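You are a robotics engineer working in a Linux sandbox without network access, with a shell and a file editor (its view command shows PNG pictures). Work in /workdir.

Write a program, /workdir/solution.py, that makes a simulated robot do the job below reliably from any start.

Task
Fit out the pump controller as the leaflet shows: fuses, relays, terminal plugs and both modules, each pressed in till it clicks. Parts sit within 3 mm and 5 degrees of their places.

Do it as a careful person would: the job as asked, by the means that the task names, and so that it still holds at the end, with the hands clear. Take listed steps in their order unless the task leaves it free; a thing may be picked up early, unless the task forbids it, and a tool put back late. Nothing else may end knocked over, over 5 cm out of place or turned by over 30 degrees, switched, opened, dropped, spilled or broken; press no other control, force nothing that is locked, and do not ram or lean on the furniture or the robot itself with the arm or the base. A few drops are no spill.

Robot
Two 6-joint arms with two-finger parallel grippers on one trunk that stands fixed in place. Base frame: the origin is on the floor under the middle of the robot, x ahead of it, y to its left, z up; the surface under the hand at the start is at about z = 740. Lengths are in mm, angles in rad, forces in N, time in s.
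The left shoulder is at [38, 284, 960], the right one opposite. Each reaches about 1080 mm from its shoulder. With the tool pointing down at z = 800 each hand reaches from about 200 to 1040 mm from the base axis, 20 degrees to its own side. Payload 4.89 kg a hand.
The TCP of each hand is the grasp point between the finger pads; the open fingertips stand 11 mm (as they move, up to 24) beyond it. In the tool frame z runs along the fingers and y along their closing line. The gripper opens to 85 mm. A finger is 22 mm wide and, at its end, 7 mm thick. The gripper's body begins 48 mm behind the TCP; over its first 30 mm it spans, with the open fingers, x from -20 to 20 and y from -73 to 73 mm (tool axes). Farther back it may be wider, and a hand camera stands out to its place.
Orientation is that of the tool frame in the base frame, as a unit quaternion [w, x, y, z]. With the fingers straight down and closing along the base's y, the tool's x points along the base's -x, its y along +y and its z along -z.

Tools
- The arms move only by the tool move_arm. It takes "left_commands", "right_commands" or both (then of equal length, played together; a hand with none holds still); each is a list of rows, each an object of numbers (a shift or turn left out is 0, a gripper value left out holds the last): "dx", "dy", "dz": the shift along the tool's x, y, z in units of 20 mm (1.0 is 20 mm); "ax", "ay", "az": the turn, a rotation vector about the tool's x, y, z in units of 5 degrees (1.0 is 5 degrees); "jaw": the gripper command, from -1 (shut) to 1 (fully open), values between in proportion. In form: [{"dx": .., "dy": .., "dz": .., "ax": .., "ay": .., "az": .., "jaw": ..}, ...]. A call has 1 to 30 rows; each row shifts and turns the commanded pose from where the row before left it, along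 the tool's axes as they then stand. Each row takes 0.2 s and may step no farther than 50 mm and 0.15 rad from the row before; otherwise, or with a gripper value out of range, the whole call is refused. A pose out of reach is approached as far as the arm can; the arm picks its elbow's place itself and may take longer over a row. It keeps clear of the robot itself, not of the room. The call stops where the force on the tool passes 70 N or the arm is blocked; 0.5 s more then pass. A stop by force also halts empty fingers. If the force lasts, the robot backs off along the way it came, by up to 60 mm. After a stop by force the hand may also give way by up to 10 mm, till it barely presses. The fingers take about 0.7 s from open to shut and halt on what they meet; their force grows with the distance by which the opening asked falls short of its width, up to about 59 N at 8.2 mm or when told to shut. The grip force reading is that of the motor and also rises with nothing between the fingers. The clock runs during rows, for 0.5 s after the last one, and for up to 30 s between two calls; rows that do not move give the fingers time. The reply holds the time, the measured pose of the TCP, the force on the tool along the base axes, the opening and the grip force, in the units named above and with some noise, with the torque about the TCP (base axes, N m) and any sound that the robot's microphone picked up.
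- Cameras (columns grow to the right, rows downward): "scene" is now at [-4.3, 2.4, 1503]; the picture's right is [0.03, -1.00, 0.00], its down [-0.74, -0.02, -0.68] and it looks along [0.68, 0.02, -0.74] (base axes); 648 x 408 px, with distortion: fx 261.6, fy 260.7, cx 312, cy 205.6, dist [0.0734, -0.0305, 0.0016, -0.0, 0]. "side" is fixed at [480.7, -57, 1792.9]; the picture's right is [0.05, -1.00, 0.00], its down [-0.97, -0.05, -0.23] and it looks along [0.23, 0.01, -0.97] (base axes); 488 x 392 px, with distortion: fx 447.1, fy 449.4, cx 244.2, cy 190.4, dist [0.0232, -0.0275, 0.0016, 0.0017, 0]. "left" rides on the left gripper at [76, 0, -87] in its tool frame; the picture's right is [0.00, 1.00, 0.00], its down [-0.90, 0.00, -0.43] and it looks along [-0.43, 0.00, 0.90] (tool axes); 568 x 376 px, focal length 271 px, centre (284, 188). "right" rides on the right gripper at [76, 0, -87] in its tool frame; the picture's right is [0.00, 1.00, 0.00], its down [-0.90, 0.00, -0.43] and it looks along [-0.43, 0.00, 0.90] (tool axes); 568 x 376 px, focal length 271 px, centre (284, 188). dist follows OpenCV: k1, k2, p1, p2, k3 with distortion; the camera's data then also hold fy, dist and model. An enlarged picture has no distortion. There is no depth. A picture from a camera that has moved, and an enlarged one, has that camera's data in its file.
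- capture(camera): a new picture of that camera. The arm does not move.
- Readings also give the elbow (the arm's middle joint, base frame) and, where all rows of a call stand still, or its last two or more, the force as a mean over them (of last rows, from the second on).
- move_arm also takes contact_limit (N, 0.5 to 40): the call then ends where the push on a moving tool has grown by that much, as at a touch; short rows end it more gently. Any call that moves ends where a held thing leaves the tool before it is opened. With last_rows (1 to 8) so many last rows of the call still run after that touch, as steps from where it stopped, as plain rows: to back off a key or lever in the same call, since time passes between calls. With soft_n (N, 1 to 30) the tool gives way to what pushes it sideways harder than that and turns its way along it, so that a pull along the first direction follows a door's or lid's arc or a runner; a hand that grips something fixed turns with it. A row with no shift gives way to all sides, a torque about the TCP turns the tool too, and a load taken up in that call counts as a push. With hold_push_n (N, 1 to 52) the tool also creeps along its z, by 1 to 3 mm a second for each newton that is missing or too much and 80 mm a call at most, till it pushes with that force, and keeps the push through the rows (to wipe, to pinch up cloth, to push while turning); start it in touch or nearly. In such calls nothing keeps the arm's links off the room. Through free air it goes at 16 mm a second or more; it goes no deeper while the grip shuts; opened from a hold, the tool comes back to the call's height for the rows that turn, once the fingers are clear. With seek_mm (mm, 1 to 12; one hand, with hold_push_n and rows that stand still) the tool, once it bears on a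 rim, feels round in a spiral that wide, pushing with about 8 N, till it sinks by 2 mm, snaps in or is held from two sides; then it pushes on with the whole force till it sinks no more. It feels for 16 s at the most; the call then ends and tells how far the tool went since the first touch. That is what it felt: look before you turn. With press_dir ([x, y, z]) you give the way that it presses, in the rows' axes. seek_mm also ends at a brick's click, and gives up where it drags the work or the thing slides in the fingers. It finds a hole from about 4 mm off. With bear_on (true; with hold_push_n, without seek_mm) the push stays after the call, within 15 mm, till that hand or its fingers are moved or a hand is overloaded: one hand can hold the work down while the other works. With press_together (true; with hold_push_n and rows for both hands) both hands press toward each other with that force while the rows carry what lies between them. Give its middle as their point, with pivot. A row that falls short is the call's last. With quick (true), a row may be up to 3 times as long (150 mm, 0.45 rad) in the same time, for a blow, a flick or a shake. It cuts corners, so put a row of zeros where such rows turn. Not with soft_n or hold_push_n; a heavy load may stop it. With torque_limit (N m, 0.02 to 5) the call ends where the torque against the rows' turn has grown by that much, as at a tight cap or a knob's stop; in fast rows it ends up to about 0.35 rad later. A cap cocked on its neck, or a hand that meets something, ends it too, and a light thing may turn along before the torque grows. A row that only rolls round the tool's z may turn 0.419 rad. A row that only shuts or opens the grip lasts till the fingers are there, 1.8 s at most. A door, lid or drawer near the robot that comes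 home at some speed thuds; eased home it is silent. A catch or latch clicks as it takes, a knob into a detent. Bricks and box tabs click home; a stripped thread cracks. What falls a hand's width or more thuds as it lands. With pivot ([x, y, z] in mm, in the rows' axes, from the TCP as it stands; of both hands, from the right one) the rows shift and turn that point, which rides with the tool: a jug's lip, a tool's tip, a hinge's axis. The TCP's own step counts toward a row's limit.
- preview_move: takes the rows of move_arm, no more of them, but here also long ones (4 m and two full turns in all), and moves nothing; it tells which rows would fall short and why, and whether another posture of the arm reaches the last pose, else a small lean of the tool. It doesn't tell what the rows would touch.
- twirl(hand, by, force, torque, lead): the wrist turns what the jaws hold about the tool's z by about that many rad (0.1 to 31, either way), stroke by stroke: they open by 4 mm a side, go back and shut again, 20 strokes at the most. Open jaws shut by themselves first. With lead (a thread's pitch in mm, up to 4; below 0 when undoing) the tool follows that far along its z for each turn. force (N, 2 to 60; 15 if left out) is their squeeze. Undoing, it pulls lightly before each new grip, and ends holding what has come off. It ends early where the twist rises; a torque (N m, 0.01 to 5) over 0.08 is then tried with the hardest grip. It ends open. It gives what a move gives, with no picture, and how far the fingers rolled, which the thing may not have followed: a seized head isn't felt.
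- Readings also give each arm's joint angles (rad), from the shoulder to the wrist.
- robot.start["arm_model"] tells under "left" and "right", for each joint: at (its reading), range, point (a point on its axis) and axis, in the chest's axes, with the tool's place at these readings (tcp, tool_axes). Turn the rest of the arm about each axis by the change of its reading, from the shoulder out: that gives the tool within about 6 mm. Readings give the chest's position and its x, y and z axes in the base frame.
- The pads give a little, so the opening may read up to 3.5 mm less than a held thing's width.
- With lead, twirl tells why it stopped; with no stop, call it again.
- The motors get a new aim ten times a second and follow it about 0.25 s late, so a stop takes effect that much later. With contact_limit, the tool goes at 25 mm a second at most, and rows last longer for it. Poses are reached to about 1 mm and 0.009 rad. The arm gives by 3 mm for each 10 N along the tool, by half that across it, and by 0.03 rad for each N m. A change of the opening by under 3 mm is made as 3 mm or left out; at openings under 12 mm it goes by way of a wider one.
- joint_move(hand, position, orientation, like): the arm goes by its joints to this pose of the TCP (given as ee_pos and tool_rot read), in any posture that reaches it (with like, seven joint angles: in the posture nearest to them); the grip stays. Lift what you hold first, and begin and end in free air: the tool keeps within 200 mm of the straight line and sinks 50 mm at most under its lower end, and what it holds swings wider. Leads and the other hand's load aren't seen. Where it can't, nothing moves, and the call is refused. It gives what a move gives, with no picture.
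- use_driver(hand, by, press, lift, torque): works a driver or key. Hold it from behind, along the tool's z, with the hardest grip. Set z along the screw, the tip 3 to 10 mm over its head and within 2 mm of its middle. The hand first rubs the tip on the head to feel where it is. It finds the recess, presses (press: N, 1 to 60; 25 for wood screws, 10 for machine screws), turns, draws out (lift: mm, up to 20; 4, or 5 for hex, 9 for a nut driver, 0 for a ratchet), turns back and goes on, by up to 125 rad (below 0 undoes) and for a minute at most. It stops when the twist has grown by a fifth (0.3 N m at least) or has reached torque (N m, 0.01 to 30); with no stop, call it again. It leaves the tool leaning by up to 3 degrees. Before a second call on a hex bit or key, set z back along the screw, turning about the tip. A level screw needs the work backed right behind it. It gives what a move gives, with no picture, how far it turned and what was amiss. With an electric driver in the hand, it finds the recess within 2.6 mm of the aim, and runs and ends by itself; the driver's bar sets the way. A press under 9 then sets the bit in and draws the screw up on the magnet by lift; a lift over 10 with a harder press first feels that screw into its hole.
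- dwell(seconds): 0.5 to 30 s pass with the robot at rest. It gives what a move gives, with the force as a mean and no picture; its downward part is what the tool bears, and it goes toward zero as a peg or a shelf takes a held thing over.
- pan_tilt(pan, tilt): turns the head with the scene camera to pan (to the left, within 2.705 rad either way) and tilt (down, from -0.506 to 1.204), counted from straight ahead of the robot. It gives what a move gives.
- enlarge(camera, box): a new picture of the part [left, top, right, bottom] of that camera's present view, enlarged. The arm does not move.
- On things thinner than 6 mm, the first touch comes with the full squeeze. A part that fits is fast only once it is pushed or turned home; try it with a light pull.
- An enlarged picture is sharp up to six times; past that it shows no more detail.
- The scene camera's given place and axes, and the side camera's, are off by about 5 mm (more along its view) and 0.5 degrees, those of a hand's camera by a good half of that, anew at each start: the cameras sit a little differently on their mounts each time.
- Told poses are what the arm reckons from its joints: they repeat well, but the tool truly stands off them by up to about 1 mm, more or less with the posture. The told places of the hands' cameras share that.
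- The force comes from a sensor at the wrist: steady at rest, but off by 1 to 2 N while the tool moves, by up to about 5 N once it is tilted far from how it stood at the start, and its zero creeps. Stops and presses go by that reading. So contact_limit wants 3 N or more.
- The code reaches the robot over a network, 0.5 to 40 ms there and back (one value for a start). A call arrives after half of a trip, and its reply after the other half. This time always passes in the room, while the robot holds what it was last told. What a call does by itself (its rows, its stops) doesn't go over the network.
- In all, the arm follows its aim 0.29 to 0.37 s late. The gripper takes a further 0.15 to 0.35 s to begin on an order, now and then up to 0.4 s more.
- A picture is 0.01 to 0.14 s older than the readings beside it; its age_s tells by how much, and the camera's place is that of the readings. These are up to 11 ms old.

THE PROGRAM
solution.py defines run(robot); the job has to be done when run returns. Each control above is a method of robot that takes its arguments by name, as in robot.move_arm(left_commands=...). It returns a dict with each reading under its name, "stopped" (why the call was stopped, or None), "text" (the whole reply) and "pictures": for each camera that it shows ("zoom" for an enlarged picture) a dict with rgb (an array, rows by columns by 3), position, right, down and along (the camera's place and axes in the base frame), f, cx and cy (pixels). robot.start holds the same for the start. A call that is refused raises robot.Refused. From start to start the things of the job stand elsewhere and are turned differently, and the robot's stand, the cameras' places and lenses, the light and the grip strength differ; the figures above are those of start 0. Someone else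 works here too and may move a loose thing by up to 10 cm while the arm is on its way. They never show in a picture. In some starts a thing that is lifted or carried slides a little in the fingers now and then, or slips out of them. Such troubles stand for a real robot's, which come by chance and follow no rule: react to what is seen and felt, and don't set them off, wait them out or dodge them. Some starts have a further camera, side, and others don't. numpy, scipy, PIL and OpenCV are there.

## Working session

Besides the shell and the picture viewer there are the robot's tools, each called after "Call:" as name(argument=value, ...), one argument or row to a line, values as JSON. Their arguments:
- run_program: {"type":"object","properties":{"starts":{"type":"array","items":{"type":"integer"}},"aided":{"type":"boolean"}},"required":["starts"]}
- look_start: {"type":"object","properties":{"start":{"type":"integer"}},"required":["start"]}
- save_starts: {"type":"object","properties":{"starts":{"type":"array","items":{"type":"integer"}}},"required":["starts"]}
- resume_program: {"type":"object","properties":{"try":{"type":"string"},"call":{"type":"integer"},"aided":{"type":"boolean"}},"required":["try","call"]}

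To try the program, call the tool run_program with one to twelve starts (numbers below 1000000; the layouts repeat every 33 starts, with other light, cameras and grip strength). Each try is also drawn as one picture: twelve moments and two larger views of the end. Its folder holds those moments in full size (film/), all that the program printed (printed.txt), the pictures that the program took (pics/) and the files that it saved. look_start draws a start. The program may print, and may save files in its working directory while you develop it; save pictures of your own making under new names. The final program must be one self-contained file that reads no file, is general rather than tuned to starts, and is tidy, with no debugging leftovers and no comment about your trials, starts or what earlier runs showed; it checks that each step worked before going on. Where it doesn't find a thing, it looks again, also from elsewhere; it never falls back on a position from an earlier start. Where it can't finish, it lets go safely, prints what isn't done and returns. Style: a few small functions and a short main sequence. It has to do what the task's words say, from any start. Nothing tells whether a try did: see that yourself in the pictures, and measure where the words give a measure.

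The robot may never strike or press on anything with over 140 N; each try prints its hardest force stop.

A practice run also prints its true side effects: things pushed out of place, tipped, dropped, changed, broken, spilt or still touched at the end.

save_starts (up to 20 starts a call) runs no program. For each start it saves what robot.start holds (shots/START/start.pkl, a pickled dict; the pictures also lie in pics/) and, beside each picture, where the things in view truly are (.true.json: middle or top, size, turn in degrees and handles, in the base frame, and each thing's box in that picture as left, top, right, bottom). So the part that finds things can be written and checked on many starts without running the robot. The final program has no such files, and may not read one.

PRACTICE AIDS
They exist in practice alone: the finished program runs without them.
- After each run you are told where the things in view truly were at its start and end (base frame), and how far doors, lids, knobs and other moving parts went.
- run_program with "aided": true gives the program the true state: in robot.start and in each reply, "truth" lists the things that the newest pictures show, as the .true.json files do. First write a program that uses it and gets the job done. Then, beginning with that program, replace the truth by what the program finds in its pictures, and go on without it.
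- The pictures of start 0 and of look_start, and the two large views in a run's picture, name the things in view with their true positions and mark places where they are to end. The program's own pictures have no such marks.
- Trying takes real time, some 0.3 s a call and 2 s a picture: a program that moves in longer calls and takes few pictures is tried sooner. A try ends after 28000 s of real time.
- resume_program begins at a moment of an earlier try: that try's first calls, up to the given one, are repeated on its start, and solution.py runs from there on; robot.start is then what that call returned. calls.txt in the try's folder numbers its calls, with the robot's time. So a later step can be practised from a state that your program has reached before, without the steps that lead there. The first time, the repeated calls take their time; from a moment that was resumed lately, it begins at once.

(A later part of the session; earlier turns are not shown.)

```bash
cd /workdir && cat src/1_geometry.py src/2_models.py
```

```text
"""Fits out the pump controller: fuses, relays, terminal plugs, network module, display.

Things are found by fitting solid models to pictures. A part is picked up as it lies, turned over on
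the table if need be, lined up with its socket by sight, set in, and pressed home with shut fingers.
Lengths are in mm, angles in rad; a pose is a 4 x 4 matrix, and most helpers take stacks of them.
"""
from contextlib import suppress
from functools import cached_property, lru_cache
from itertools import product

import cv2
import numpy as np
from scipy.optimize import least_squares
from scipy.spatial import ConvexHull
from scipy.spatial.transform import Rotation

X, Y, Z = np.eye(3)
TABLE_Z = 740.0
RANDOM = np.random.default_rng(0)
inv, norm = np.linalg.inv, np.linalg.norm


class Setback(Exception):
    """A step did not work out."""


# ---------------------------------------------------------------- geometry

def pose(place=(0, 0, 0), axes=np.eye(3)):
    place, axes = np.asarray(place, float), np.asarray(axes, float)
    out = np.zeros(np.broadcast_shapes(place.shape[:-1], axes.shape[:-2]) + (4, 4))
    out[..., :3, :3], out[..., :3, 3], out[..., 3, 3] = axes, place, 1
    return out


def turn(vector):
    return pose(axes=Rotation.from_rotvec(vector).as_matrix())


def turn_vector(frame):
    return Rotation.from_matrix(frame[..., :3, :3]).as_rotvec()


def swing(start, end):
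    """The smallest turn vector that takes one direction to another."""
    axis = np.cross(start, end)
    return unit(axis) * np.arctan2(norm(axis), start @ end)


def unit(vector):
    return vector / (norm(vector, axis=-1, keepdims=True) + 1e-12)


def carry(frame, points):
    """Points under one frame, or one point under many frames."""
    return np.asarray(points) @ np.swapaxes(frame[..., :3, :3], -1, -2) + frame[..., :3, 3]


def nudged(frame, step, pivot):
    """The frame turned by step[:3] about its own point pivot and shifted by step[3:]."""
    out = turn(step[..., :3]) @ frame
    out[..., :3, 3] += carry(frame, pivot) - carry(out, pivot) + step[..., 3:]
    return out


def apart(first, second, lever):
    """How far two poses lie apart, with their turn counted at that lever."""
    change = first - second
    return norm(change[..., :3, 3], axis=-1) + lever * norm(change[..., :3, :3], axis=(-2, -1)) / np.sqrt(2)


def sphere_points(count):
    index = np.arange(count) + 0.5
    z, angle = 1 - 2 * index / count, np.pi * (1 + 5 ** 0.5) * index
    return np.c_[np.sqrt(1 - z * z) * np.cos(angle), np.sqrt(1 - z * z) * np.sin(angle), z]


FACES = turn(np.array([0 * X, 2 * X, X, -X, Y, -Y]) * np.pi / 2)


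def span(middle, width):
    return middle - width / 2, middle + width / 2


def block(x, y, z, bevel=0.0):
    """Corners of a box. Each side is a range, or a width about zero."""
    ranges = np.array([span(0, side) if np.isscalar(side) else side for side in (x, y, z)], float)
    signs = np.array(list(product((-1, 1), repeat=3)))
    cuts = (1 - np.eye(3)) * bevel if bevel else [0]
    return np.vstack([ranges.mean(1) + signs * (np.ptp(ranges, axis=1) / 2 - cut) for cut in cuts])


def lathe(x, y, *rings, sides=16):
    """Corners of an upright round body from its rings (radius, height)."""
    angle = np.arange(sides) * 2 * np.pi / sides
    return np.vstack([np.c_[x + r * np.cos(angle), y + r * np.sin(angle), np.full(sides, z)] for r, z in rings])


def bounds(*corner_sets):
    """The boxes (lowest and highest corner) round sets of corners."""
    return np.array([[corners.min(0), corners.max(0)] for corners in corner_sets])


def gap(boxes, other_boxes, frames):
    """The least room between two sets of boxes, for each pose of the second in the first's frame."""
    frames = np.reshape(frames, (-1, 4, 4)).astype(np.float32)
    if len(frames) > 500:
        return np.concatenate([gap(boxes, other_boxes, frames[i:i + 500]) for i in range(0, len(frames), 500)])
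    theirs = np.swapaxes(frames[:, :3, :3], 1, 2)
    ours = np.broadcast_to(np.eye(3), theirs.shape)
    crossed = np.cross(ours[:, :, None], theirs[:, None]).reshape(-1, 9, 3) + 1e-4 * X
    axes = unit(np.concatenate([ours, theirs, crossed], 1))

    def shadows(some, directions):
        return np.float32(directions @ some.mean(1).T), np.float32(abs(directions) @ np.ptp(some, axis=1).T / 2)

    middle, half = shadows(boxes, axes)
    other_middle, other_half = shadows(other_boxes, axes @ frames[:, :3, :3])
    other_middle += axes @ frames[:, :3, 3:]
    room = abs(middle[..., None] - other_middle[:, :, None]) - half[..., None] - other_half[:, :, None]
    return room.max(1).min((1, 2), initial=np.inf)


class Shape:
    """A rigid thing made of convex solids (colour, corners), sampled about every pitch mm."""

    SIGHTS = np.float32(sphere_points(300))

    def __init__(self, solids, pitch=3.0, boxes=(), telltale=None):
        self.solids, self.pitch, self.colours = solids, pitch, sorted({colour for colour, _ in solids})
        self.telltale = telltale or [solids[0][0]]
        self.extent = bounds(np.vstack([corners for _, corners in solids] + list(boxes)))
        self.boxes = bounds(*boxes) if boxes else self.extent
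        self.middle, self.radius = self.extent[0].mean(0), norm(np.ptp(self.extent[0], axis=0)) / 2
        self.hulls = [ConvexHull(corners) for _, corners in solids]
        planes = [np.unique(hull.equations.round(5), axis=0) for hull in self.hulls]
        self.planes, self.first_plane = np.float32(np.vstack(planes)), np.cumsum([0] + [*map(len, planes[:-1])])

    def hides(self, points, eye):
        """Which of the points this shape hides from the eye; both in its own frame."""
        height = np.float32(points) @ self.planes[:, :3].T + self.planes[:, 3] + 0.01
        climb = np.float32(eye - points) @ self.planes[:, :3].T + 1e-6
        crossing = -height / climb
        enter = np.maximum.reduceat(np.where(climb < 0, crossing, 0), self.first_plane, axis=1)
        leave = np.minimum.reduceat(np.where(climb > 0, crossing, 1), self.first_plane, axis=1)
        return (np.maximum(enter, 0) < leave).any(1)

    @cached_property
    def edges(self):
        """Samples of the edges: place, direction and the normals of the two faces that meet."""
        samples = []
        for hull in self.hulls:
            normals, owed = hull.equations[:, :3], 0.5
            for face, side in product(range(len(normals)), range(3)):
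                other = hull.neighbors[face, side]
                if other > face and normals[face] @ normals[other] < 0.9999:
                    a, b = hull.points[np.delete(hull.simplices[face], side)]
                    count, owed = divmod(owed + norm(b - a) * 2.5 / self.pitch, 1)
                    samples += [(a + (b - a) * (i + 0.5) / count, unit(b - a), normals[face], normals[other])
                                for i in range(int(count)) if norm(b - a) > 0.3]
        return np.swapaxes(samples, 0, 1)

    @cached_property
    def skin(self):
        """Samples of the surface: place, colour and the area that each shows along each of SIGHTS."""
        points, colours, areas = [], [], []
        for (colour, _), hull in zip(self.solids, self.hulls):
            a, b, c = np.swapaxes(hull.points[hull.simplices], 0, 1)
            total = np.cumsum(norm(np.cross(b - a, c - a), axis=1) / 2)
            index = np.arange(max(16, int(total[-1] / self.pitch ** 2))) + 0.5
            face = np.searchsorted(total, index / len(index) * total[-1])
            share = np.outer(index, (0.75488, 0.56984)) % 1
            share = np.where(share.sum(1, keepdims=True) > 1, 1 - share, share)
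            points.append(a[face] + share[:, :1] * (b - a)[face] + share[:, 1:] * (c - a)[face])
            areas.append(hull.equations[face, :3] * total[-1] / len(index))
            colours += [self.colours.index(colour)] * len(index)
        points, areas = np.vstack(points), np.vstack(areas)
        shown = np.float32(np.maximum(self.SIGHTS @ areas.T, 0))
        for row, sight in zip(shown, self.SIGHTS):
            row[row > 0] *= ~self.hides(points[row > 0], sight * 5000)
        seen = shown.any(0)
        return np.float32(points[seen]), np.array(colours)[seen], shown[:, seen]



# ---------------------------------------------------------------- models

def tongue(x, y, length, taper):
    """Corners of a tapered tongue that hangs below z = 0."""
    root = block(x, y, (taper - length, 0))
    return np.vstack([root, (root - np.sign(root - root.mean(0)) * taper) * (X + Y) - length * Z])


def peg(x, y, radius, length):
    return lathe(x, y, (radius, 0), (radius, radius / 2 - length), (0.7 * radius, -length), sides=12)


def socket(colour, x, y, size, heights, *holes):
    """A block about (x, y) with dark holes (x, y, width, depth) in its top."""
    top = heights[1] + 0.03
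    return [(colour, block(span(x, size[0]), span(y, size[1]), heights))] + [
        ("hole", block(span(x + a, width), span(y + b, depth), (top - 1, top))) for a, b, width, depth in holes]


def fuse():
    def rod(*rings):
        return lathe(0, 0, *rings, sides=24)[:, ::-1]
    caps = [("steel", rod((5.08, side * 9.3), (5.08, side * 18.2), (4.3, side * 19))) for side in (-1, 1)]
    return Shape([("green", rod((5, -1.33), (5, 1.33))), ("white", rod((4.93, -9.3), (4.93, 9.3))), *caps], 1.6,
                 [block(38, 10, 5), block(38, 10, 10)], ["green", "white"])


def relay():
    cover, base = block(27.6, 21.6, (5, 36), 1.5), block(28, 22, (0, 5), 0.5)
    pins = [peg(x, y, 1.3, 8) for x, y in RELAY_PINS]
    return Shape([("amber", cover), ("black", base)] + [("steel", pin) for pin in pins],
                 boxes=[np.vstack([cover, base]), np.vstack(pins)])


def plug(colour, poles):
    body, nose = block(POLE * poles, 16.5, (0, 16.45), 1), tongue(POLE * poles - 2, (-3.05, 6.2), 8.5, 0.75)
    solids = [(colour, body), (colour, nose)]
    for x in (np.arange(poles) - (poles - 1) / 2) * POLE:
        solids += [("steel", lathe(x, -0.9, (2.4, 16.45), (1.95, 17.35), sides=8)),
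                   ("black", block(span(x, 4.6), (-8.35, -7), (4.25, 10.5)))]
    return Shape(solids, 2.6, [body, nose])


def network_module():
    body, tabs = block(46, 18, (0, 36), 1.2), [tongue(x, 1.65, 8, 0.4) for x in ((-19, -9), (-5, 19))]
    marks = [("white", block((-17.1, -0.9), 14.1, (35, 36.4))), ("black", block((-15, -3), 10.2, (35, 36.5))),
             ("green", block((10.9, 15.1), 4.2, (35, 36.55))), ("white", block(36.3, (-9.1, -8), (12, 22)))]
    return Shape([("black", body)] + [("gold", tab) for tab in tabs] + marks, boxes=[body, np.vstack(tabs)])


def display_module():
    body, connector = block(56.1, 38.1, (0, 14.3), 1.5), tongue(24, (9.55, 14.45), 8.4, 1.1)
    pegs = [peg(x, -12, 1.8, 9.9) for x in (-22, 22)]
    face = [("screen", block(44.6, (-4.1, 13.9), (13, 14.5)))]
    face += [("black", lathe(x, -12.7, (2.9, 13), (2.9, 14.5))) for x in (-12.7, 0, 12.7)]
    return Shape([("white", body), ("black", connector)] + [("white", one) for one in pegs] + face,
                 boxes=[body, connector, *pegs], telltale=["screen", "white", "black"])


def controller():
    solids = [("green", block(300, 150, (13.5, 15.1))), ("steel", block(320, 170, (0, 5.5)))]
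    solids += [("steel", block(span(x, 3), 170, (0, 22.5))) for x in (-158.5, 158.5)]
    for x in BAYS:
        solids += socket("slate", x, 48, (34, 28), (15, 27.1), *[(a, b, 5.3, 5.3) for a, b in RELAY_PINS])
        solids += [("black", block(span(x + a, 12.1), span(-4, 16), (15, 22.1), 0.6)) for a in (-16.5, 16.5)]
    for colour, poles, x in HEADERS:
        width = POLE * poles
        solids += socket(colour, x, -54, (width + 4.1, 13.2), (15, 24.6), (0, 0, width + 0.75, 10.8))
        solids += [(colour, block(span(x, width + 4.1), (-47.4, -45.3), (15, 28.7), 0.4))]
    solids += socket("white", 56.8, 48, (48.1, 12.1), (15, 26.1), (-14, 0, 12.8, 4.3), (7, 0, 26.7, 4.3))
    solids += socket("white", 100, -24, (30.1, 11.1), (15, 26.1), (0, 0, 27.3, 7.75))
    for x in (78, 122):
        solids += [("white", lathe(x, -48, (5.15, 15), (5.15, 26.1))), ("hole", lathe(x, -48, (3.45, 25), (3.45, 26.13)))]
    solids += [("blue", block((100, 144), (18, 62), (14, 44.9), 2)), ("white", block(span(122, 25.2), span(40, 22.4), (44, 45)))]
    clips = [block(span(x + a, 12), span(-4, 15), (15, 31.4)) for x in BAYS for a in (-17, 17)]
    return Shape(solids, 7, [corners for colour, corners in solids if colour not in ("hole", "black")] + clips)


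def parts_board(nests, stands):
    solids = [("white", block(170, 190, (0, 10)))]
    for x, y, width, depth in nests:
        solids += socket("white", x, y, (width, depth), (10, 22), (0, 0, width - 6.4, depth - 6.4))
    solids += [("white", block(span(x, width), span(y, depth), (10, 22))) for x, y, width, depth in stands]
    return Shape(solids, 8, [corners for colour, corners in solids if colour != "hole"])


def fingertip(opening):
    """How far the fingertips stand beyond the TCP."""
    return np.sqrt(57 ** 2 - (opening / 2 - 6) ** 2) - 33


def hand_boxes(narrow, wide):
    """The room that a hand takes, in its tool frame, at all openings from narrow to wide."""
    inner, outer, front, back = narrow / 2, wide / 2, fingertip(max(narrow, 12)), fingertip(wide)
    finger = [block(22, (inner, outer + 7), (back - 38, front)), block(16, (inner, outer + 13), (back - 40, front - 4.5)),
              block(28, (inner, outer + 31), (back - 62, front - 39)),
              block(36, (inner * 2 / 3, outer * 2 / 3 + 45), (back - 68, front - 56))]
    return bounds(*finger, *[corners * (1, -1, 1) for corners in finger], block(40, 124 + wide / 3.85, (-100, -44)),
                  block(84, 84, (-290, -100)), block((-56, -30), 36, (-121, -84)), block((36, 99), 28, (-128, -83)))


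@lru_cache
def hand_shape(opening):
    return Shape([("print", block(*box.T)) for box in hand_boxes(opening, opening)[:9]])


POLE = 7.62
BAYS = (-120, -65, -10)
RELAY_PINS = ((-8, 6), (-8, -6), (8, 3.5), (8, -3.5))
HEADERS = (("green", 3, -120), ("orange", 4, -60), ("blue", 5, 8))
FUSE, RELAY, NETWORK, DISPLAY, CONTROLLER = fuse(), relay(), network_module(), display_module(), controller()
PARTS_BOARDS = (
    parts_board([(x, 50, 27, 23) for x in (-55, 0, 55)], [(x + a, -40, 8, 17) for x in (-55, 0, 55) for a in (-15, 15)]),
    parts_board([(-59.2, -50, 27.3, 16), (-7.2, -50, 35, 16), (52.3, -50, 42.5, 16), (-47.7, 40, 46, 12)], [(42.5, 35, 33, 25)]))
CARTON = Shape([("carton", block(160, 120, (0, 60)))] + [("print", block(110, span(y, 1), (10, 50))) for y in (-60, 60)], 12)
LEAFLET, LEAFLET_LEAN = Shape([("print", block((-6, 0), 420, (0, 320)))], 20, [block((-6, 4), 430, (0, 325))]), 0.62
WRIST = bounds(block((-170, 70), 110, 110), block((-155, -45), (-210, 0), 110))

# The leaflet's steps: each part's name, shape and seat on the controller.
STEPS = ([("fuse", FUSE, (x, -4, 27.1)) for x in BAYS],
         [("relay", RELAY, (x, 48, 27.1)) for x in BAYS],
         [(colour + " plug", plug(colour, poles), (x, -55.55, 24.6)) for colour, poles, x in HEADERS],
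         [("network module", NETWORK, (56.8, 48, 26.1))],
         [("display module", DISPLAY, (100, -36, 26.1))])
```

```bash
cd /workdir && cat src/3_vision.py
```

```text
# ---------------------------------------------------------------- vision

# The lowest and the highest hue, saturation and value of each colour.
COLOURS = {
    "table": ((192, 0.17, 0.1), (232, 0.68, 1)), "blue": ((204, 0.52, 0.15), (235, 1, 1)),
    "green": ((110, 0.22, 0.1), (175, 1, 1)), "screen": ((60, 0.13, 0.2), (135, 0.6, 1)),
    "orange": ((8, 0.5, 0.18), (28, 1, 1)), "amber": ((20, 0.45, 0.18), (40, 1, 1)),
    "gold": ((35, 0.4, 0.12), (58, 1, 1)), "carton": ((20, 0.25, 0.1), (48, 1, 1)),
    "white": ((0, 0, 0.26), (360, 0.21, 1)), "steel": ((0, 0, 0.1), (360, 0.6, 1)),
    "slate": ((0, 0, 0), (360, 0.4, 0.55)), "hole": ((0, 0, 0), (360, 1, 0.42)),
    "black": ((0, 0, 0), (360, 1, 0.27)), "sheen": ((0, 0, 0), (360, 0.15, 0.45)),
}
TABLE_COLOUR = (68, 94, 122)


def camera_frame(picture):
    axes = np.column_stack([picture["right"], picture["down"], picture["along"]])
    return pose(picture["position"], Rotation.from_matrix(axes).as_matrix())


def lens_matrix(picture):
    return np.array([[picture["f"], 0, picture["cx"] - 0.5], [0, picture["f"], picture["cy"] - 0.5], [0, 0, 1]])


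class View:
    """A picture, its camera's frame, and the scenery (shape, frame) that is known to be there."""

    def __init__(self, picture, frame, scenery=()):
        self.rgb, self.frame, self.eye, self.scenery = picture["rgb"], frame, frame[:3, 3], scenery
        self.focal, self.matrix = picture["f"], lens_matrix(picture) @ inv(frame)[:3]
        self.size, self.blurred = np.array(self.rgb.shape[1::-1]), {}

    def project(self, points):
        """Pixels of points in the room, and how many pixels a millimetre covers there."""
        rays = carry(self.matrix, points)
        depth = np.maximum(rays[..., 2:], 1)
        return rays[..., :2] / depth, self.focal / depth

    def ground(self, rows, columns, height):
        """The points at that height over the table that these pixels show."""
        rays = np.c_[columns, rows, np.ones(len(rows))] @ inv(self.matrix[:, :3]).T
        return self.eye + rays * (TABLE_Z + height - self.eye[2]) / rays[:, 2:]

    def sees(self, points):
        pixels = self.project(points)[0]
        clear = ((pixels > 3) & (pixels < self.size - 4)).all(1)
        for shape, frame in self.scenery:
            aside = norm(np.cross(unit(points - self.eye), carry(frame, shape.middle) - self.eye), axis=1)
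            behind = clear & (aside < shape.radius)
            clear[behind] = ~shape.hides(carry(inv(frame), points[behind]), carry(inv(frame), self.eye))
        return clear

    @cached_property
    def masks(self):
        hsv = cv2.cvtColor(cv2.GaussianBlur(np.float32(self.rgb) / 256, (0, 0), 0.7), cv2.COLOR_RGB2HSV)
        masks = {colour: cv2.inRange(hsv, *limits) > 0 for colour, limits in COLOURS.items()}
        return {**masks, "print": ~masks["table"], "black": masks["black"] | masks["sheen"]}

    @cached_property
    def explained(self):
        """The pixels that lie off the table, or look like the scenery there."""
        solids = [(carry(frame, corners), 1 << list(self.masks).index(colour))
                  for shape, frame in self.scenery for colour, corners in shape.solids]
        codes = np.zeros(self.rgb.shape[:2], np.uint16)
        for corners, code in sorted(solids, key=lambda solid: solid[0][:, 2].min()):
            pixels, scale = self.project(corners)
            ahead = pixels[scale[:, 0] < self.focal / 20]
            if len(ahead):
                cv2.fillConvexPoly(codes, cv2.convexHull(np.int32(ahead.round())), code)
        alike = [mask & (cv2.dilate(codes & 1 << i, np.ones((7, 7))) > 0) for i, mask in enumerate(self.masks.values())]
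        return np.any([codes == 0, *alike], axis=0)

    def evidence(self, colours, blur):
        """For each colour a map: 1 where it shows and is not explained, 0 where it is, -1 elsewhere."""
        maps = [np.where(self.masks[colour], ~self.explained, np.float32(-1)) for colour in colours]
        return np.array([np.pad(cv2.blur(one, (int(blur) * 2 + 1,) * 2)[1:-1, 1:-1], 1) for one in maps])

    def edges_near(self, pixels, strides):
        """How many strides away the nearest clear edge lies from each pixel, and how much it counts."""
        blur = 0.7 * 1.3 ** max(0, round(np.log(np.median(norm(strides, axis=1)) / 0.78) / np.log(1.3)))
        if blur not in self.blurred:
            self.blurred[blur] = cv2.GaussianBlur(np.float32(self.rgb), (0, 0), blur)
        steps = np.arange(-10, 11)
        line = cv2.remap(self.blurred[blur], np.float32(pixels[:, None] + steps[:, None] * strides[:, None]), None,
                         cv2.INTER_CUBIC, borderMode=cv2.BORDER_REPLICATE)
        slope = norm(line[:, 2:] - line[:, :-2], axis=2) / (line.mean((1, 2))[:, None] + 40)
        before, here, after = slope[:, :-2], slope[:, 1:-1], slope[:, 2:]
        offset = steps[2:-2] + 0.5 * (after - before) / np.maximum(2 * here - before - after, 1e-6)
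        merit = ((here >= before) & (here > after)) * here ** 2 / (here ** 2 + 0.01) * np.exp(-(offset / 4.5) ** 2)
        best = np.arange(len(pixels)), merit.argmax(1)
        return np.clip(offset[best], -9, 9), merit[best]


def plan_view(pictures):
    """Pictures from one place joined into one that looks straight down, a pixel to a millimetre of the table."""
    eye = camera_frame(pictures[0])[:3, 3]
    frame = pose(eye, np.array([-Y, -X, -Z]).T)
    plan = {"rgb": np.full((880, 1700, 3), (150, 0, 150), np.uint8), "f": eye[2] - TABLE_Z, "cx": 900 - eye[1], "cy": 1260 - eye[0]}
    for picture in pictures:
        warp = View(plan, frame).matrix[:, :3] @ inv(View(picture, camera_frame(picture)).matrix[:, :3])
        cv2.warpPerspective(picture["rgb"], warp, (1700, 880), plan["rgb"], borderMode=cv2.BORDER_TRANSPARENT)
    balance = TABLE_COLOUR / np.median(plan["rgb"][300:800, 400:1300], axis=(0, 1))
    return {**plan, "rgb": np.uint8(np.minimum(plan["rgb"] * balance, 255))}, frame


def table_top(view):
    """The table's shape, as far as a plan view shows it."""
    mask = view.masks["table"] & ~view.masks["black"]
    rows, columns = (np.linspace(*np.flatnonzero(mask.mean(axis) > 0.3)[[15, -15]], 20) for axis in (1, 0))
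    points = view.ground(*np.transpose(list(product(rows, columns))), 0)
    return Shape([("table", np.vstack([points, points - 40 * Z]))], boxes=[block(4000, 4000, (0, TABLE_Z))])


def visible_edges(shape, frame, view):
    """The edge samples that the view should show, with a weight that favours outlines over creases."""
    points, directions, left, right = shape.edges
    eye = carry(inv(frame), view.eye)
    facing = np.array([((eye - points) * normal).sum(1) > 0 for normal in (left, right)])
    outline = facing[0] != facing[1]
    keep = outline | facing[0] & ((left * right).sum(1) < 0.8)
    keep[keep] = view.sees(carry(frame, points[keep]))
    keep[keep] = ~shape.hides(points[keep], eye)
    return points[keep], directions[keep], np.where(outline, 1, 0.5)[keep]


def edge_errors(view, points, directions, stride):
    """For edge samples in the room: across which direction, and how far, the picture's edges lie off."""
    pixels, scale = view.project(points)
    along = unit(view.project(points + 0.1 * directions)[0] - pixels)
    across = unit(np.cross(points - view.eye, directions))
    normal = np.c_[-along[:, 1], along[:, 0]]
    gain = ((view.project(points + 0.1 * across)[0] - pixels) * normal).sum(1) * 10
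    length = np.maximum(stride * scale, 0.5)
    offset, merit = view.edges_near(pixels, normal * length)
    return across, offset * length[:, 0] / gain, merit


def snap(shape, frame, views, strides=(0.35, 0.18, 0.09), play=0.4, axis=None, turns=True):
    """Refines a pose until the shape's edges lie on those in the pictures.

    Each view may be off by about play. With an axis, the shape only slides across it and, if it turns, turns about it.
    Returns the pose, the share of the edges that the pictures bear out, and the pose as the last view sees it."""
    shifts, support = np.zeros((len(views), 3)), 0.0
    stiffness = np.r_[np.full(3, 0.02 * shape.radius ** 2), np.full(3, 0.02), np.repeat(np.ones(len(views)) * 0.3 / np.square(play), 3)]
    lock = np.zeros((len(stiffness),) * 2)
    if axis is not None:
        lock[:3, :3], lock[3:6, 3:6] = np.eye(3) - turns * np.outer(axis, axis), np.outer(axis, axis)
    for stride in strides:
        samples = [visible_edges(shape, frame, view) for view in views]
        for _ in range(4):
            matrix, pull, found = np.diag(stiffness) + 1e10 * lock, -stiffness * np.r_[np.zeros(6), shifts.ravel()], 0
            for i, (view, (points, directions, weight)) in enumerate(zip(views, samples)):
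                if len(points) < 5:
                    continue
                points = carry(frame, points)
                across, error, merit = edge_errors(view, points + shifts[i], directions @ frame[:3, :3].T, stride)
                rows = np.c_[np.cross(points - carry(frame, shape.middle), across), across,
                             np.kron(np.eye(len(views))[i], across)]
                matrix += rows.T @ (rows * (merit * weight)[:, None])
                pull += rows.T @ (error * merit * weight)
                found += merit @ weight
            step = np.linalg.solve(matrix, pull)
            frame, shifts = nudged(frame, step[:6], shape.middle), shifts + step[6:].reshape(-1, 3)
            support = found / (sum(weight.sum() for *_, weight in samples) + 5)
    return frame, support, pose(shifts[-1]) @ frame


def colour_scores(shape, frames, view, maps):
    """For each pose, the evidence under the shape's outline, as a solid angle."""
    if len(frames) > 300:
        return np.concatenate([colour_scores(shape, frames[i:i + 300], view, maps) for i in range(0, len(frames), 300)])
    points, colours, shown = shape.skin
    rays = np.float32(view.matrix @ frames)
    rays = rays[..., :3] @ points.T + rays[..., 3:]
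    columns, rows = (np.clip(rays[:, i] / rays[:, 2] + 0.5, 0, view.size[i] - 1).astype(int) for i in (0, 1))
    sights = ((view.eye - carry(frames, shape.middle))[:, None] @ frames[:, :3, :3])[:, 0]
    areas = shown[(sights @ Shape.SIGHTS.T).argmax(1)]
    return (maps[colours, rows, columns] * areas).sum(1) / (sights ** 2).sum(1)


def fittest(shape, frames, scores, count, spacing):
    """The indices of the best poses, no two of them within the spacing."""
    centred, left, chosen = frames @ pose(shape.middle), np.argsort(-scores), []
    while len(left) and len(chosen) < count:
        chosen.append(left[0])
        left = left[apart(centred[left], centred[left[0]], shape.radius) > spacing]
    return chosen


def search(shape, frames, views, upright=False, count=10):
    """Lets a crowd of poses climb toward the shape's colours in the views; returns the best and their scores."""
    centre = np.median(carry(frames, shape.middle), axis=0)
    ranges = [norm(view.eye - centre) for view in views]
    free = np.array((0, 0, 1, 1, 1, 0) if upright else [1] * 6) / np.repeat((shape.radius, 1.5), 3)
    areas = np.bincount(shape.skin[1], shape.skin[2].mean(0))
    whole, telltale = areas.sum() * len(views), shape.colours.index(shape.telltale[0])

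    def rate(poses):
        return sum(colour_scores(shape, poses, *sight) * far ** 2 for *sight, far in zip(views, maps, ranges)) / whole

    for share, crowd, rounds in ((0.16, 30 * count, 12), (0.08, 8 * count, 30), (0.03, 3 * count, 50)):
        stride = share * shape.radius
        maps = [view.evidence(shape.colours, 0.6 * stride * view.project(centre)[1][0]) for view in views]
        for one in maps:
            one[telltale] = np.maximum(one[telltale], (one[telltale] + 1) * 0.3 * areas.sum() / areas[telltale] - 1)
        frames = frames[fittest(shape, frames, rate(frames), crowd, 0.3 * shape.radius)]
        scores = rate(frames)
        for _ in range(rounds):
            steps = RANDOM.normal(size=(len(frames), 6)) * RANDOM.exponential(stride, (len(frames), 1)) * free
            trials = nudged(frames, steps, shape.middle)
            rated = rate(trials)
            frames[rated > scores], scores = trials[rated > scores], np.maximum(rated, scores)
    best = fittest(shape, frames, scores, count, 0.5 * shape.radius)
    return frames[best], scores[best]


def likeness(shape, frame, views):
    """The share of the shape's visible surface that has the right colour in the views."""
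    points, colours, shown = shape.skin
    right = whole = 0
    for view in views:
        areas = shown[(Shape.SIGHTS @ (carry(inv(frame), view.eye) - shape.middle)).argmax()]
        seen = view.sees(carry(frame, points))
        columns, rows = view.project(carry(frame, points[seen]))[0].round().astype(int).T
        right += areas[seen] @ np.array([view.masks[colour] for colour in shape.colours])[colours[seen], rows, columns]
        whole += areas[seen].sum()
    return right / (whole + 10)


def spins(count, widest=np.pi):
    return turn(np.outer(RANDOM.uniform(-widest, widest, count), Z))


def find_fixture(shape, view):
    """The pose of a large thing that stands on the table (None if there is none), and its merit."""
    rows, columns = np.nonzero(view.masks[shape.telltale[0]] & ~view.explained)
    if len(rows) < 1000:
        return None, 0
    picks = RANDOM.integers(len(rows), size=3000)
    turns = spins(3000, 0.5) @ turn(Y * LEAFLET_LEAN) if shape is LEAFLET else spins(3000)
    places = view.ground(rows[picks], columns[picks], 20) - carry(turns, shape.middle) * RANDOM.random((3000, 1))
    frames, scores = search(shape, pose(places * (X + Y) + TABLE_Z * Z) @ turns, [view], upright=True, count=16)
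    fits = [(*snap(shape, frame, [view], (2, 1, 0.5), 0.01, Z)[:2], score)
            for frame, score in zip(frames, scores) if score > max(0.2, 0.7 * scores[0])]
    return max([(frame, support + 0.3 * score) for frame, support, score in fits], key=merit, default=(None, 0))


def merit(fit):
    return fit[1]


def traces(shape, view, near=None, count=20):
    """Points where the view shows most of a part's telltale colours that nothing known accounts for."""
    size = shape.radius * view.focal / (view.eye[2] - TABLE_Z)
    heat, *lesser = [np.uint8(view.masks[colour] & ~view.explained) for colour in shape.telltale]
    for mask in lesser:
        _, labels, stats, _ = cv2.connectedComponentsWithStats(mask)
        heat = heat + 0.3 * cv2.erode(mask * (stats[:, cv2.CC_STAT_AREA] < 4 * size ** 2)[labels], np.ones((4, 4)))
    heat, peaks = cv2.GaussianBlur(np.float32(heat), (0, 0), size / 4), []
    if near is not None:
        heat /= 1 + (norm(np.indices(view.size).T - view.project(near)[0], axis=2) / size * shape.radius / 35) ** 2
    while len(peaks) < count and heat.max() > 0.01:
        column, row = cv2.minMaxLoc(heat)[3]
        cv2.circle(heat, (column, row), int(size), 0, -1)
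        peaks.append(view.ground([row], [column], 0.5 * shape.radius)[0])
    return peaks


def find_part(shape, views, point):
    """The pose of a part near a point that the views bear out best, and its merit."""
    count = 2500
    tumbles = turn(RANDOM.normal(size=(count, 3)) * RANDOM.choice((0, 0.4), (count, 1))) @ RANDOM.choice(FACES, count)
    frames, scores = search(shape, pose(RANDOM.normal(point, 7, (count, 3))) @ spins(count) @ tumbles @ pose(-shape.middle), views)
    frame, _ = max([match(shape, frame, views) for frame in frames[scores >= scores[0] - 0.4 * abs(scores[0])]], key=merit)
    return max([match(shape, frame @ twin, views) for twin in twins(shape)],
               key=lambda fit: merit(fit) * (1 + keyed(shape, fit[0], views)))


def outline_match(shape, start, views, axis=None):
    """The nearest pose of a part that fits the edges in the views, and its merit."""
    frame, support, as_seen = snap(shape, start, views, (0.5, 0.25, 0.12), axis=axis)
    frame = frame if len(views) > 1 else as_seen
    if shape is FUSE:
        frame = pose(frame[:3, 3]) @ turn(swing(start[:3, 0], frame[:3, 0])) @ pose(axes=start[:3, :3])
    return frame, support


def match(shape, frame, views):
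    """The same, with the colours counting too."""
    frame, support = outline_match(shape, frame, views)
    return frame, support * likeness(shape, frame, views)


def jostled(shape, frame, count, axis=None):
    """A pose, and others near it; with an axis, such as only slide across it and turn about it."""
    steps = RANDOM.normal(size=(count, 6)) * np.repeat((0.2, 6), 3) * np.linspace(0, 1, count)[:, None] ** 0.5
    if axis is not None:
        steps = np.c_[np.outer(steps[:, 0], axis), np.cross(steps[:, 3:], axis)]
    return nudged(frame, steps, shape.middle)


def twins(shape):
    """The turns that leave a part's body looking much the same."""
    middle, size = shape.boxes[0].mean(0), np.ptp(shape.boxes[0], axis=0)
    turns = np.concatenate([turn(Z * quarter * np.pi / 2) @ FACES for quarter in range(4)])
    return pose(middle) @ turns[norm(abs(carry(turns, size)) - size, axis=1) < 2] @ pose(-middle)


def keyed(shape, frame, views):
    """The share of the edges of a part's pins or tongues that the views bear out."""
    found = whole = 0
    for view in views:
        points, directions, weight = visible_edges(shape, frame, view)
        low = points[:, 2] < -0.5
        if low.any():
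            found += weight[low] @ edge_errors(view, carry(frame, points[low]), directions[low] @ frame[:3, :3].T, 0.1)[2]
            whole += weight[low].sum()
    return found / (whole + 5)
```

```bash
cd /workdir && cat src/4_arms.py src/5_bench.py
```

```text
# ---------------------------------------------------------------- arms

DOWN = np.diag([-1.0, 1, -1])


class Arm:
    """One arm with its hand and its hand camera."""

    def __init__(self, robot, side, bench):
        self.robot, self.side, self.bench, self.sign = robot, side, bench, 1 if side == "right" else -1
        self.held, self.grip, self.clicks = None, None, 0
        self.read(robot.start)
        self.lens = robot.start["pictures"][side]
        self.mount, self.mount_error = inv(self.tool) @ camera_frame(self.lens), np.eye(4)
        self.rest = pose((430, -600 * self.sign, 1000), DOWN)

    def read(self, reply):
        w, *xyz = reply[self.side + "_tool_rot"]
        self.tool = pose(reply[self.side + "_ee_pos"], Rotation.from_quat([*xyz, w]).as_matrix())
        self.force, self.opening = np.array(reply[self.side + "_contact_force"]), reply[self.side + "_opening"]
        self.clicks += any(sound in reply["text"] for sound in ("click", "snap"))
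        if self.held and (self.opening > 4 or reply.get("stopped")):
            self.held.frame = self.tool @ self.grip

    def posture(self, tools):
        """For poses of the tool: the reach to spare, the last joint's angle and the frame of the wrist."""
        along = tools[..., :3, 2]
        centre = tools[..., :3, 3] - 242 * along
        spoke = centre - (60, -420 * self.sign, 960)
        heading = np.arctan2(spoke[..., 1], spoke[..., 0])
        heading -= self.sign * np.arcsin(134 / np.maximum(norm(spoke[..., :2], axis=-1), 134))
        across = np.stack([-np.sin(heading), np.cos(heading), 0 * heading], -1)
        link = unit(np.cross(along, across))
        stretch = norm(spoke - 100 * link - 134 * self.sign * across, axis=-1)
        roll = np.arctan2((link * tools[..., :3, 1]).sum(-1), -(link * tools[..., :3, 0]).sum(-1))
        spare = np.minimum.reduce([815 - stretch, stretch - 260, (3.04 - abs(roll)) * 45])
        return spare, roll, pose(centre, np.stack([link, self.sign * across, np.cross(link, across)], -1))

    def room(self, tools, hand=None, without=None):
        """The room round the hand, what it holds and the wrist at each pose; below zero out of reach."""
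        spare, _, wrists = self.posture(tools)
        hand = hand_boxes(self.opening, self.opening) if hand is None else hand
        room = np.where(spare > min(0, self.posture(self.tool)[0] - 1), np.inf, -99)
        load = [(self.held.shape.boxes, tools @ self.grip)] if self.held not in (None, without) else []
        for boxes, frames in [(WRIST, wrists), (hand, tools), *load]:
            live = room > -5
            room[live] = np.minimum(room[live], self.bench.room(boxes, frames[live], (without, self.held)))
        return room

    def line(self, start, goal, stride=42):
        """The poses of the rows from start to goal, with the last joint turning evenly."""
        lean, rolls = swing(start[:3, 2], goal[:3, 2]), self.posture(np.array([start, goal]))[1]
        count = int(norm(goal[:3, 3] - start[:3, 3]) / stride) + 1
        while True:
            share = np.linspace(0, 1, count + 1)
            tools = nudged(start, np.outer(share, np.r_[lean, goal[:3, 3] - start[:3, 3]]), (0, 0, 0))
            tools = tools @ turn(np.outer(np.interp(share, (0, 1), rolls) - self.posture(tools)[1], Z))
            widest = norm(turn_vector(inv(tools[:-1]) @ tools[1:]), axis=1).max()
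            if widest < 0.145:
                return tools[1:]
            count = int(count * widest / 0.145) + 1

    def follow(self, tools, **options):
        """Runs through the poses and comes to rest. Returns why it stopped short, if it did."""
        steps = inv(np.array([self.tool, *tools[:-1]])) @ tools
        numbers = np.c_[steps[:, :3, 3] / 20, np.degrees(turn_vector(steps)) / 5].tolist()
        return self.send([dict(zip(("dx", "dy", "dz", "ax", "ay", "az"), row)) for row in numbers] + [{"dx": 0}], **options)

    def send(self, rows, **options):
        for first in range(0, len(rows), 30):
            reply = self.robot.move_arm(**{self.side + "_commands": rows[first:first + 30]}, **options)
            self.read(reply)
            if reply["stopped"]:
                break
        return reply["stopped"]

    def shift(self, offset):
        return self.follow(self.line(self.tool, pose(offset) @ self.tool, 10))

    def feel_to(self, goal):
        """Goes slowly to a pose close by. Tells whether it got there without meeting anything."""
        return not self.follow(self.line(self.tool, goal, 5), contact_limit=6) or apart(self.tool, goal, 0) < 2

    def settle(self, goal):
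        """Makes up for what the last move fell short of the goal's place."""
        for _ in range(3):
            if apart(self.tool, goal, 0) > 0.6:
                self.shift(goal[:3, 3] - self.tool[:3, 3])

    def way_to(self, goal):
        """Poses that lead to the goal over whatever stands in the way; None if there are none."""
        ends = np.array([self.tool, goal])
        for level, inward in product((0, 820, 850, 880, 920, 970, 1030), (0, 50)):
            stops = pose(np.outer(np.maximum(level - ends[:, 2, 3], 0), Z) - inward * X) @ ends
            legs = [self.line(a, b, stride) for a, b, stride in zip([ends[0], *stops], [*stops, goal], (42, 42, 14))
                    if apart(a, b, 60) > 0.01]
            way = np.concatenate([ends, *legs, ends[1:]])
            room = self.room(way)
            wanted = min(18, max(room[:2].min() - 1, apart(*ends, 60) / 3))
            if room.min() >= np.clip(room[:2].min() - 2, -15, 5) and self.room(self.line(*stops, 15)).min() >= wanted:
                return way[2:]

    def travel(self, goal):
        if goal is not self.rest:
            self.bench.park(but=self)
        way = self.way_to(goal)
        if way is None:
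            raise Setback("there is no clear way")
        stopped = self.follow(way)
        if stopped or apart(self.tool, goal, 60) > 30:
            raise Setback(stopped or "the arm did not get there")

    def open_to(self, opening):
        self.send([{"jaw": float(np.clip(opening / 42.5 - 1, -1, 1))}] + [{"dx": 0}])

    def camera(self, tools):
        return tools @ self.mount @ self.mount_error

    def view(self, point, radius, without=None):
        """An enlarged view of what lies round a point."""
        whole = View(self.lens, self.camera(self.tool))
        middle, scale = whole.project(point)
        half = whole.size * np.clip(radius * scale / whole.size[1], 1 / 12, 1 / 2)
        middle = np.clip(middle, half, whole.size - half)
        box = np.r_[middle - half, middle + half].round(1).tolist()
        picture = self.robot.enlarge(camera=self.side, box=box)["pictures"]["zoom"]
        self.tool = camera_frame(picture) @ inv(self.mount)
        hand = hand_shape(round(self.opening) + 3), self.tool
        return View(picture, self.camera(self.tool), [*self.bench.scenery(without), hand])

    def lookouts(self, point, distance):
        """Poses of the tool that show a point from about that distance, clear of the fingers."""
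        leans = [np.zeros(3)] + [tilt * np.array([np.cos(a), np.sin(a), 0]) for tilt in (0.3, 0.6) for a in np.arange(8) * np.pi / 4]
        turns = (turn(np.array(leans))[:, None] @ turn(np.outer(np.arange(12), Z * np.pi / 6)) @ pose(axes=DOWN)).reshape(-1, 4, 4)
        aims = carry(self.camera(np.eye(4)), np.outer((distance, 1.35 * distance), unit(Z - 0.12 * Y)))
        return np.concatenate([pose(point - carry(turns, aim)) @ turns for aim in aims])

    def look_at(self, point, distance, side=Z, earlier=()):
        """Takes the camera where it sees a point, from that side if it can, and not as in the earlier views."""
        tools = self.lookouts(point, distance)
        tools = tools[self.posture(tools)[0] > 6]
        cameras = self.camera(tools)
        sides = unit(cameras[:, :3, 3] - point)
        cost = 6 * norm(sides - side, axis=1) + 15 * self.bench.hidden(point, cameras[:, :3, 3]) + 2 * tools[:, 2, 2]
        cost += apart(tools, self.tool, 0) / 300 + abs(self.posture(tools)[1] - self.posture(self.tool)[1]) / 2
        for view in earlier:
            cost += 20 * np.maximum(0.7 - norm(sides - unit(view.eye - point), axis=1), 0)
            cost += 8 * np.maximum(1.1 - norm(cameras[:, :3, 0] - view.frame[:3, 0], axis=1), 0)
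        tools = tools[np.argsort(cost)[:150]]
        for tool in tools[self.room(tools) > 25][:5]:
            if self.way_to(tool) is not None:
                return self.travel(tool)
        raise Setback("there is no place to look from")


# ---------------------------------------------------------------- bench

class Thing:
    """Something on the bench. Its frame is None while it has not been found."""

    def __init__(self, name, shape, seat=None, frame=None):
        self.name, self.shape, self.seat, self.frame = name, shape, seat, frame

    @property
    def middle(self):
        return carry(self.frame, self.shape.middle)


class Bench:
    """The robot's arms and all that it knows of the things before it."""

    def __init__(self, robot):
        self.robot, self.arms = robot, [Arm(robot, side, self) for side in ("left", "right")]
        self.steps = [[Thing(*part) for part in step] for step in STEPS]
        self.parts, self.fixtures = sum(self.steps, []), []
        self.table = self.controller = self.plan = None
        self.plan_error = np.eye(4)

    def known(self, *without):
        return [thing for thing in self.fixtures + self.parts if thing.frame is not None and thing not in without]

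    def scenery(self, *without):
        return [(thing.shape, thing.frame) for thing in self.known(*without)]

    def seat(self, part):
        return self.controller.frame @ pose(part.seat)

    def move_controller(self, frame):
        """Notes a new pose of the controller, and of the parts in its sockets."""
        change = frame @ inv(self.controller.frame)
        for thing in self.known(*self.fixtures, *[arm.held for arm in self.arms]):
            if apart(thing.frame, self.seat(thing), 0) < 12:
                thing.frame = change @ thing.frame
        self.controller.frame = frame

    def room(self, boxes, frames, without, ample=30.0):
        """The room, up to ample, between boxes at each of the frames and the things on the bench."""
        room, reach = np.full(len(frames), ample), norm(abs(boxes).max((0, 1))) + ample
        for thing in self.known(*without):
            local, (low, high) = inv(thing.frame) @ frames, thing.shape.extent[0]
            near = (norm(local[:, :3, 3] - np.clip(local[:, :3, 3], low, high), axis=1) < reach) & (room > -10)
            near[near] = gap(thing.shape.extent, boxes, local[near]) < room[near]
            room[near] = np.minimum(room[near], gap(thing.shape.boxes, boxes, local[near]))
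        return room

    def hidden(self, point, eyes):
        """For each eye, the share of a point's surroundings that the fixtures hide."""
        spots = point + block(24, 24, 0)[::2]
        return np.mean([np.any([thing.shape.hides(carry(inv(thing.frame), [spot]), carry(inv(thing.frame), eyes))
                                for thing in self.fixtures], axis=0) for spot in spots], axis=0)

    def arm_for(self, point):
        """The arm that gets to a point more easily."""
        return min(self.arms, key=lambda arm: norm(point - arm.rest[:3, 3]) + 100 * (apart(arm.tool, arm.rest, 60) < 30))

    def park(self, but=None):
        for arm in self.arms:
            if arm is not but and apart(arm.tool, arm.rest, 60) > 30:
                arm.travel(arm.rest)


def take_plan(bench):
    """Takes a plan view of the bench with the head camera."""
    bench.park()
    bench.robot.pan_tilt(pan=0.05, tilt=0.8)
    picture = bench.robot.capture(camera="scene")["pictures"]["scene"]
    whole = View(picture, camera_frame(picture))
    pixels = whole.project(list(product(range(450, 1120, 30), range(-660, 760, 30), [TABLE_Z])))[0]
    corners = np.unique(np.clip(np.round((pixels / whole.size * 6 - 0.5) * 1.2), 0, 6), axis=0) * whole.size / 7.2
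    boxes = np.c_[corners, corners + whole.size / 6].round(1).tolist()
    bench.plan = plan_view([bench.robot.enlarge(camera="scene", box=box)["pictures"]["zoom"] for box in boxes])


def find_fixtures(bench):
    """Finds the table, the controller, the cartons, the leaflet and the parts boards in the plan view."""
    found = [Thing("table", table_top(View(*bench.plan)), frame=np.eye(4))]
    for name, shapes in (("controller", [CONTROLLER]), ("carton", [CARTON] * 6), ("leaflet", [LEAFLET]),
                         ("parts board", list(PARTS_BOARDS))):
        while shapes:
            view = View(*bench.plan, [(thing.shape, thing.frame) for thing in found])
            frame, _, shape = max([(*find_fixture(shape, view), shape) for shape in dict.fromkeys(shapes)], key=merit)
            if frame is None:
                break
            found.append(Thing(name, shape, frame=frame))
            shapes.remove(shape)
    if not any(thing.shape is CONTROLLER for thing in found):
        raise Setback("the controller is not in sight")
    bench.table, bench.controller, *_ = bench.fixtures = found


def snap_near(thing, view, axis=None):
    """The best fit of a fixture within some millimetres of where it is thought to be."""
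    starts = pose(list(product((0, -7, 7), (0, -7, 7), [0]))) @ thing.frame
    return max([snap(thing.shape, start, [view], (1.2, 0.5, 0.25), 0.01, axis)[:2] for start in starts], key=merit)


def calibrate(arm, controller):
    """Finds how the hand camera sits on its mount, from the controller seen from several sides."""
    views = []
    for _ in range(5):
        arm.look_at(controller.middle, 215, earlier=views)
        views.append(arm.view(controller.middle, 500, controller))
    fits = [snap_near(controller, view) for view in views]
    sights = [(view.frame, inv(view.frame) @ frame) for view, (frame, support) in zip(views, fits) if support > 0.5]
    if len(sights) < 3:
        raise Setback("the hand camera does not make out the controller")
    marks = block(200, 100, (25, 25))

    def misfit(steps):
        error, frame = nudged(np.eye(4), steps[:6], 0 * Z), nudged(controller.frame, steps[6:], 0 * Z)
        gaps = [carry(camera @ error @ seen, marks) - carry(frame, marks) for camera, seen in sights]
        return np.r_[np.ravel(gaps), 60 * (frame[2, 3] - TABLE_Z)]

    steps = least_squares(misfit, np.zeros(12), loss="soft_l1").x
    arm.mount_error = arm.mount_error @ nudged(np.eye(4), steps[:6], 0 * Z)
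    controller.frame = nudged(controller.frame, steps[6:] * (0, 0, 1, 1, 1, 0), 0 * Z)


def measure(bench, fixture):
    """Where a fixture stands, from a closer look."""
    arm = bench.arm_for(fixture.middle)
    arm.look_at(fixture.middle, 230)
    frame, support = snap_near(fixture, arm.view(fixture.middle, 500, fixture), Z)
    return frame if support > 0.45 else fixture.frame


def survey(bench):
    """Finds the fixtures with the head camera, then measures them with the hand cameras."""
    take_plan(bench)
    find_fixtures(bench)
    rough = bench.controller.frame
    for arm in bench.arms:
        calibrate(arm, bench.controller)
    bench.plan_error = bench.controller.frame @ inv(rough)
    for fixture in sorted(bench.fixtures[2:], key=lambda thing: thing.middle[1]):
        fixture.frame = bench.plan_error @ fixture.frame
        if fixture.shape is not LEAFLET:
            with suppress(Setback):
                fixture.frame = measure(bench, fixture)


def sight_controller(bench, arm, part):
    """Corrects the controller's pose by what the hand camera sees round a part's seat. Tells whether it could."""
    seat, controller = bench.seat(part), bench.controller
    frame, support, _ = snap(CONTROLLER, controller.frame, [arm.view(seat[:3, 3], 80, controller)], (0.8, 0.4, 0.2, 0.12), 0.01)
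    step = np.r_[turn_vector(frame @ inv(seat)), carry(frame, part.seat) - seat[:3, 3]]
    seen = support > 0.45 and abs(step[5]) < 3
    if seen:
        bench.move_controller(nudged(controller.frame, step * (0, 0, 1, 1, 1, 0), part.seat))
    return seen


def check_controller(bench, part):
    """Looks whether the controller has been moved, and finds it anew if so."""
    arm = bench.arm_for(bench.seat(part)[:3, 3])
    arm.look_at(bench.seat(part)[:3, 3], 175)
    if not sight_controller(bench, arm, part):
        take_plan(bench)
        picture, camera = bench.plan
        frame, _ = find_fixture(CONTROLLER, View(picture, camera, [(bench.table.shape, bench.table.frame)]))
        if frame is None:
            raise Setback("the controller is not in sight")
        bench.move_controller(bench.plan_error @ frame)
        bench.move_controller(measure(bench, bench.controller))


def locate(bench, part, point):
    """Looks for a part near a point, from three sides. Tells whether it is there."""
    shape, arm, radius = part.shape, bench.arm_for(point), part.shape.radius + 20
    arm.look_at(point, 175)
    for trace in traces(shape, arm.view(point, 120, part), near=point, count=2):
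        views = [arm.view(trace, radius, part)]
        frame, worth = find_part(shape, views, trace)
        if worth > 0.25:
            break
    else:
        return False
    middle = carry(frame, shape.middle)
    for side in (unit(Z - frame[:3, 2] * (X + Y) + 1.5 * frame[2, 2] * frame[:3, 0] * (shape is RELAY)), Z):
        arm.look_at(middle, 175, side, views)
        views.append(arm.view(middle, radius, part))
    frame, worth = find_part(shape, views, middle)
    hollow = [part, bench.controller] if shape is FUSE else [part]
    if worth > 0.38 and bench.room(shape.boxes[:1], frame[None], hollow)[0] > -4:
        part.frame = frame
    return part.frame is frame


def plan_traces(bench, part):
    """Places beside the controller where the plan view hints at a part."""
    picture, frame = bench.plan
    view = View(picture, bench.plan_error @ frame, bench.scenery(part))
    inward = inv(bench.controller.frame)
    return [point for point in traces(part.shape, view)
            if not CONTROLLER.hides(carry(inward, [1.2 * point - 0.2 * view.eye]), carry(inward, view.eye))[0]]


def leads(bench, part, last_seen):
    """Places where a part may be, the likeliest first."""
    yield from plan_traces(bench, part)[:6] if last_seen is None else [last_seen]
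    take_plan(bench)
    yield from plan_traces(bench, part)[:4]
    grid = np.array(list(product((560, 740, 920), range(-400, 700, 200), [TABLE_Z + 20])))
    for point in [*carry(bench.controller.frame, [(-80, 0, 25), (80, 0, 25)]), *grid]:
        with suppress(Setback):
            arm = bench.arm_for(point)
            arm.look_at(point, 240)
            yield from traces(part.shape, arm.view(point, 500, part), count=2)


def find(bench, part):
    """Finds a part anew, wherever it is."""
    last_seen = None if part.frame is None else np.minimum(part.middle, (np.inf, np.inf, TABLE_Z + 35))
    part.frame = None
    for point in leads(bench, part, last_seen):
        with suppress(Setback):
            if locate(bench, part, point):
                return
    raise Setback("it is nowhere to be seen")


def find_parts(bench):
    """Finds all parts, the large ones first."""
    for part in sorted(bench.parts, key=lambda part: -part.shape.radius * (part.shape is not FUSE)):
        with suppress(Setback):
            find(bench, part)
```

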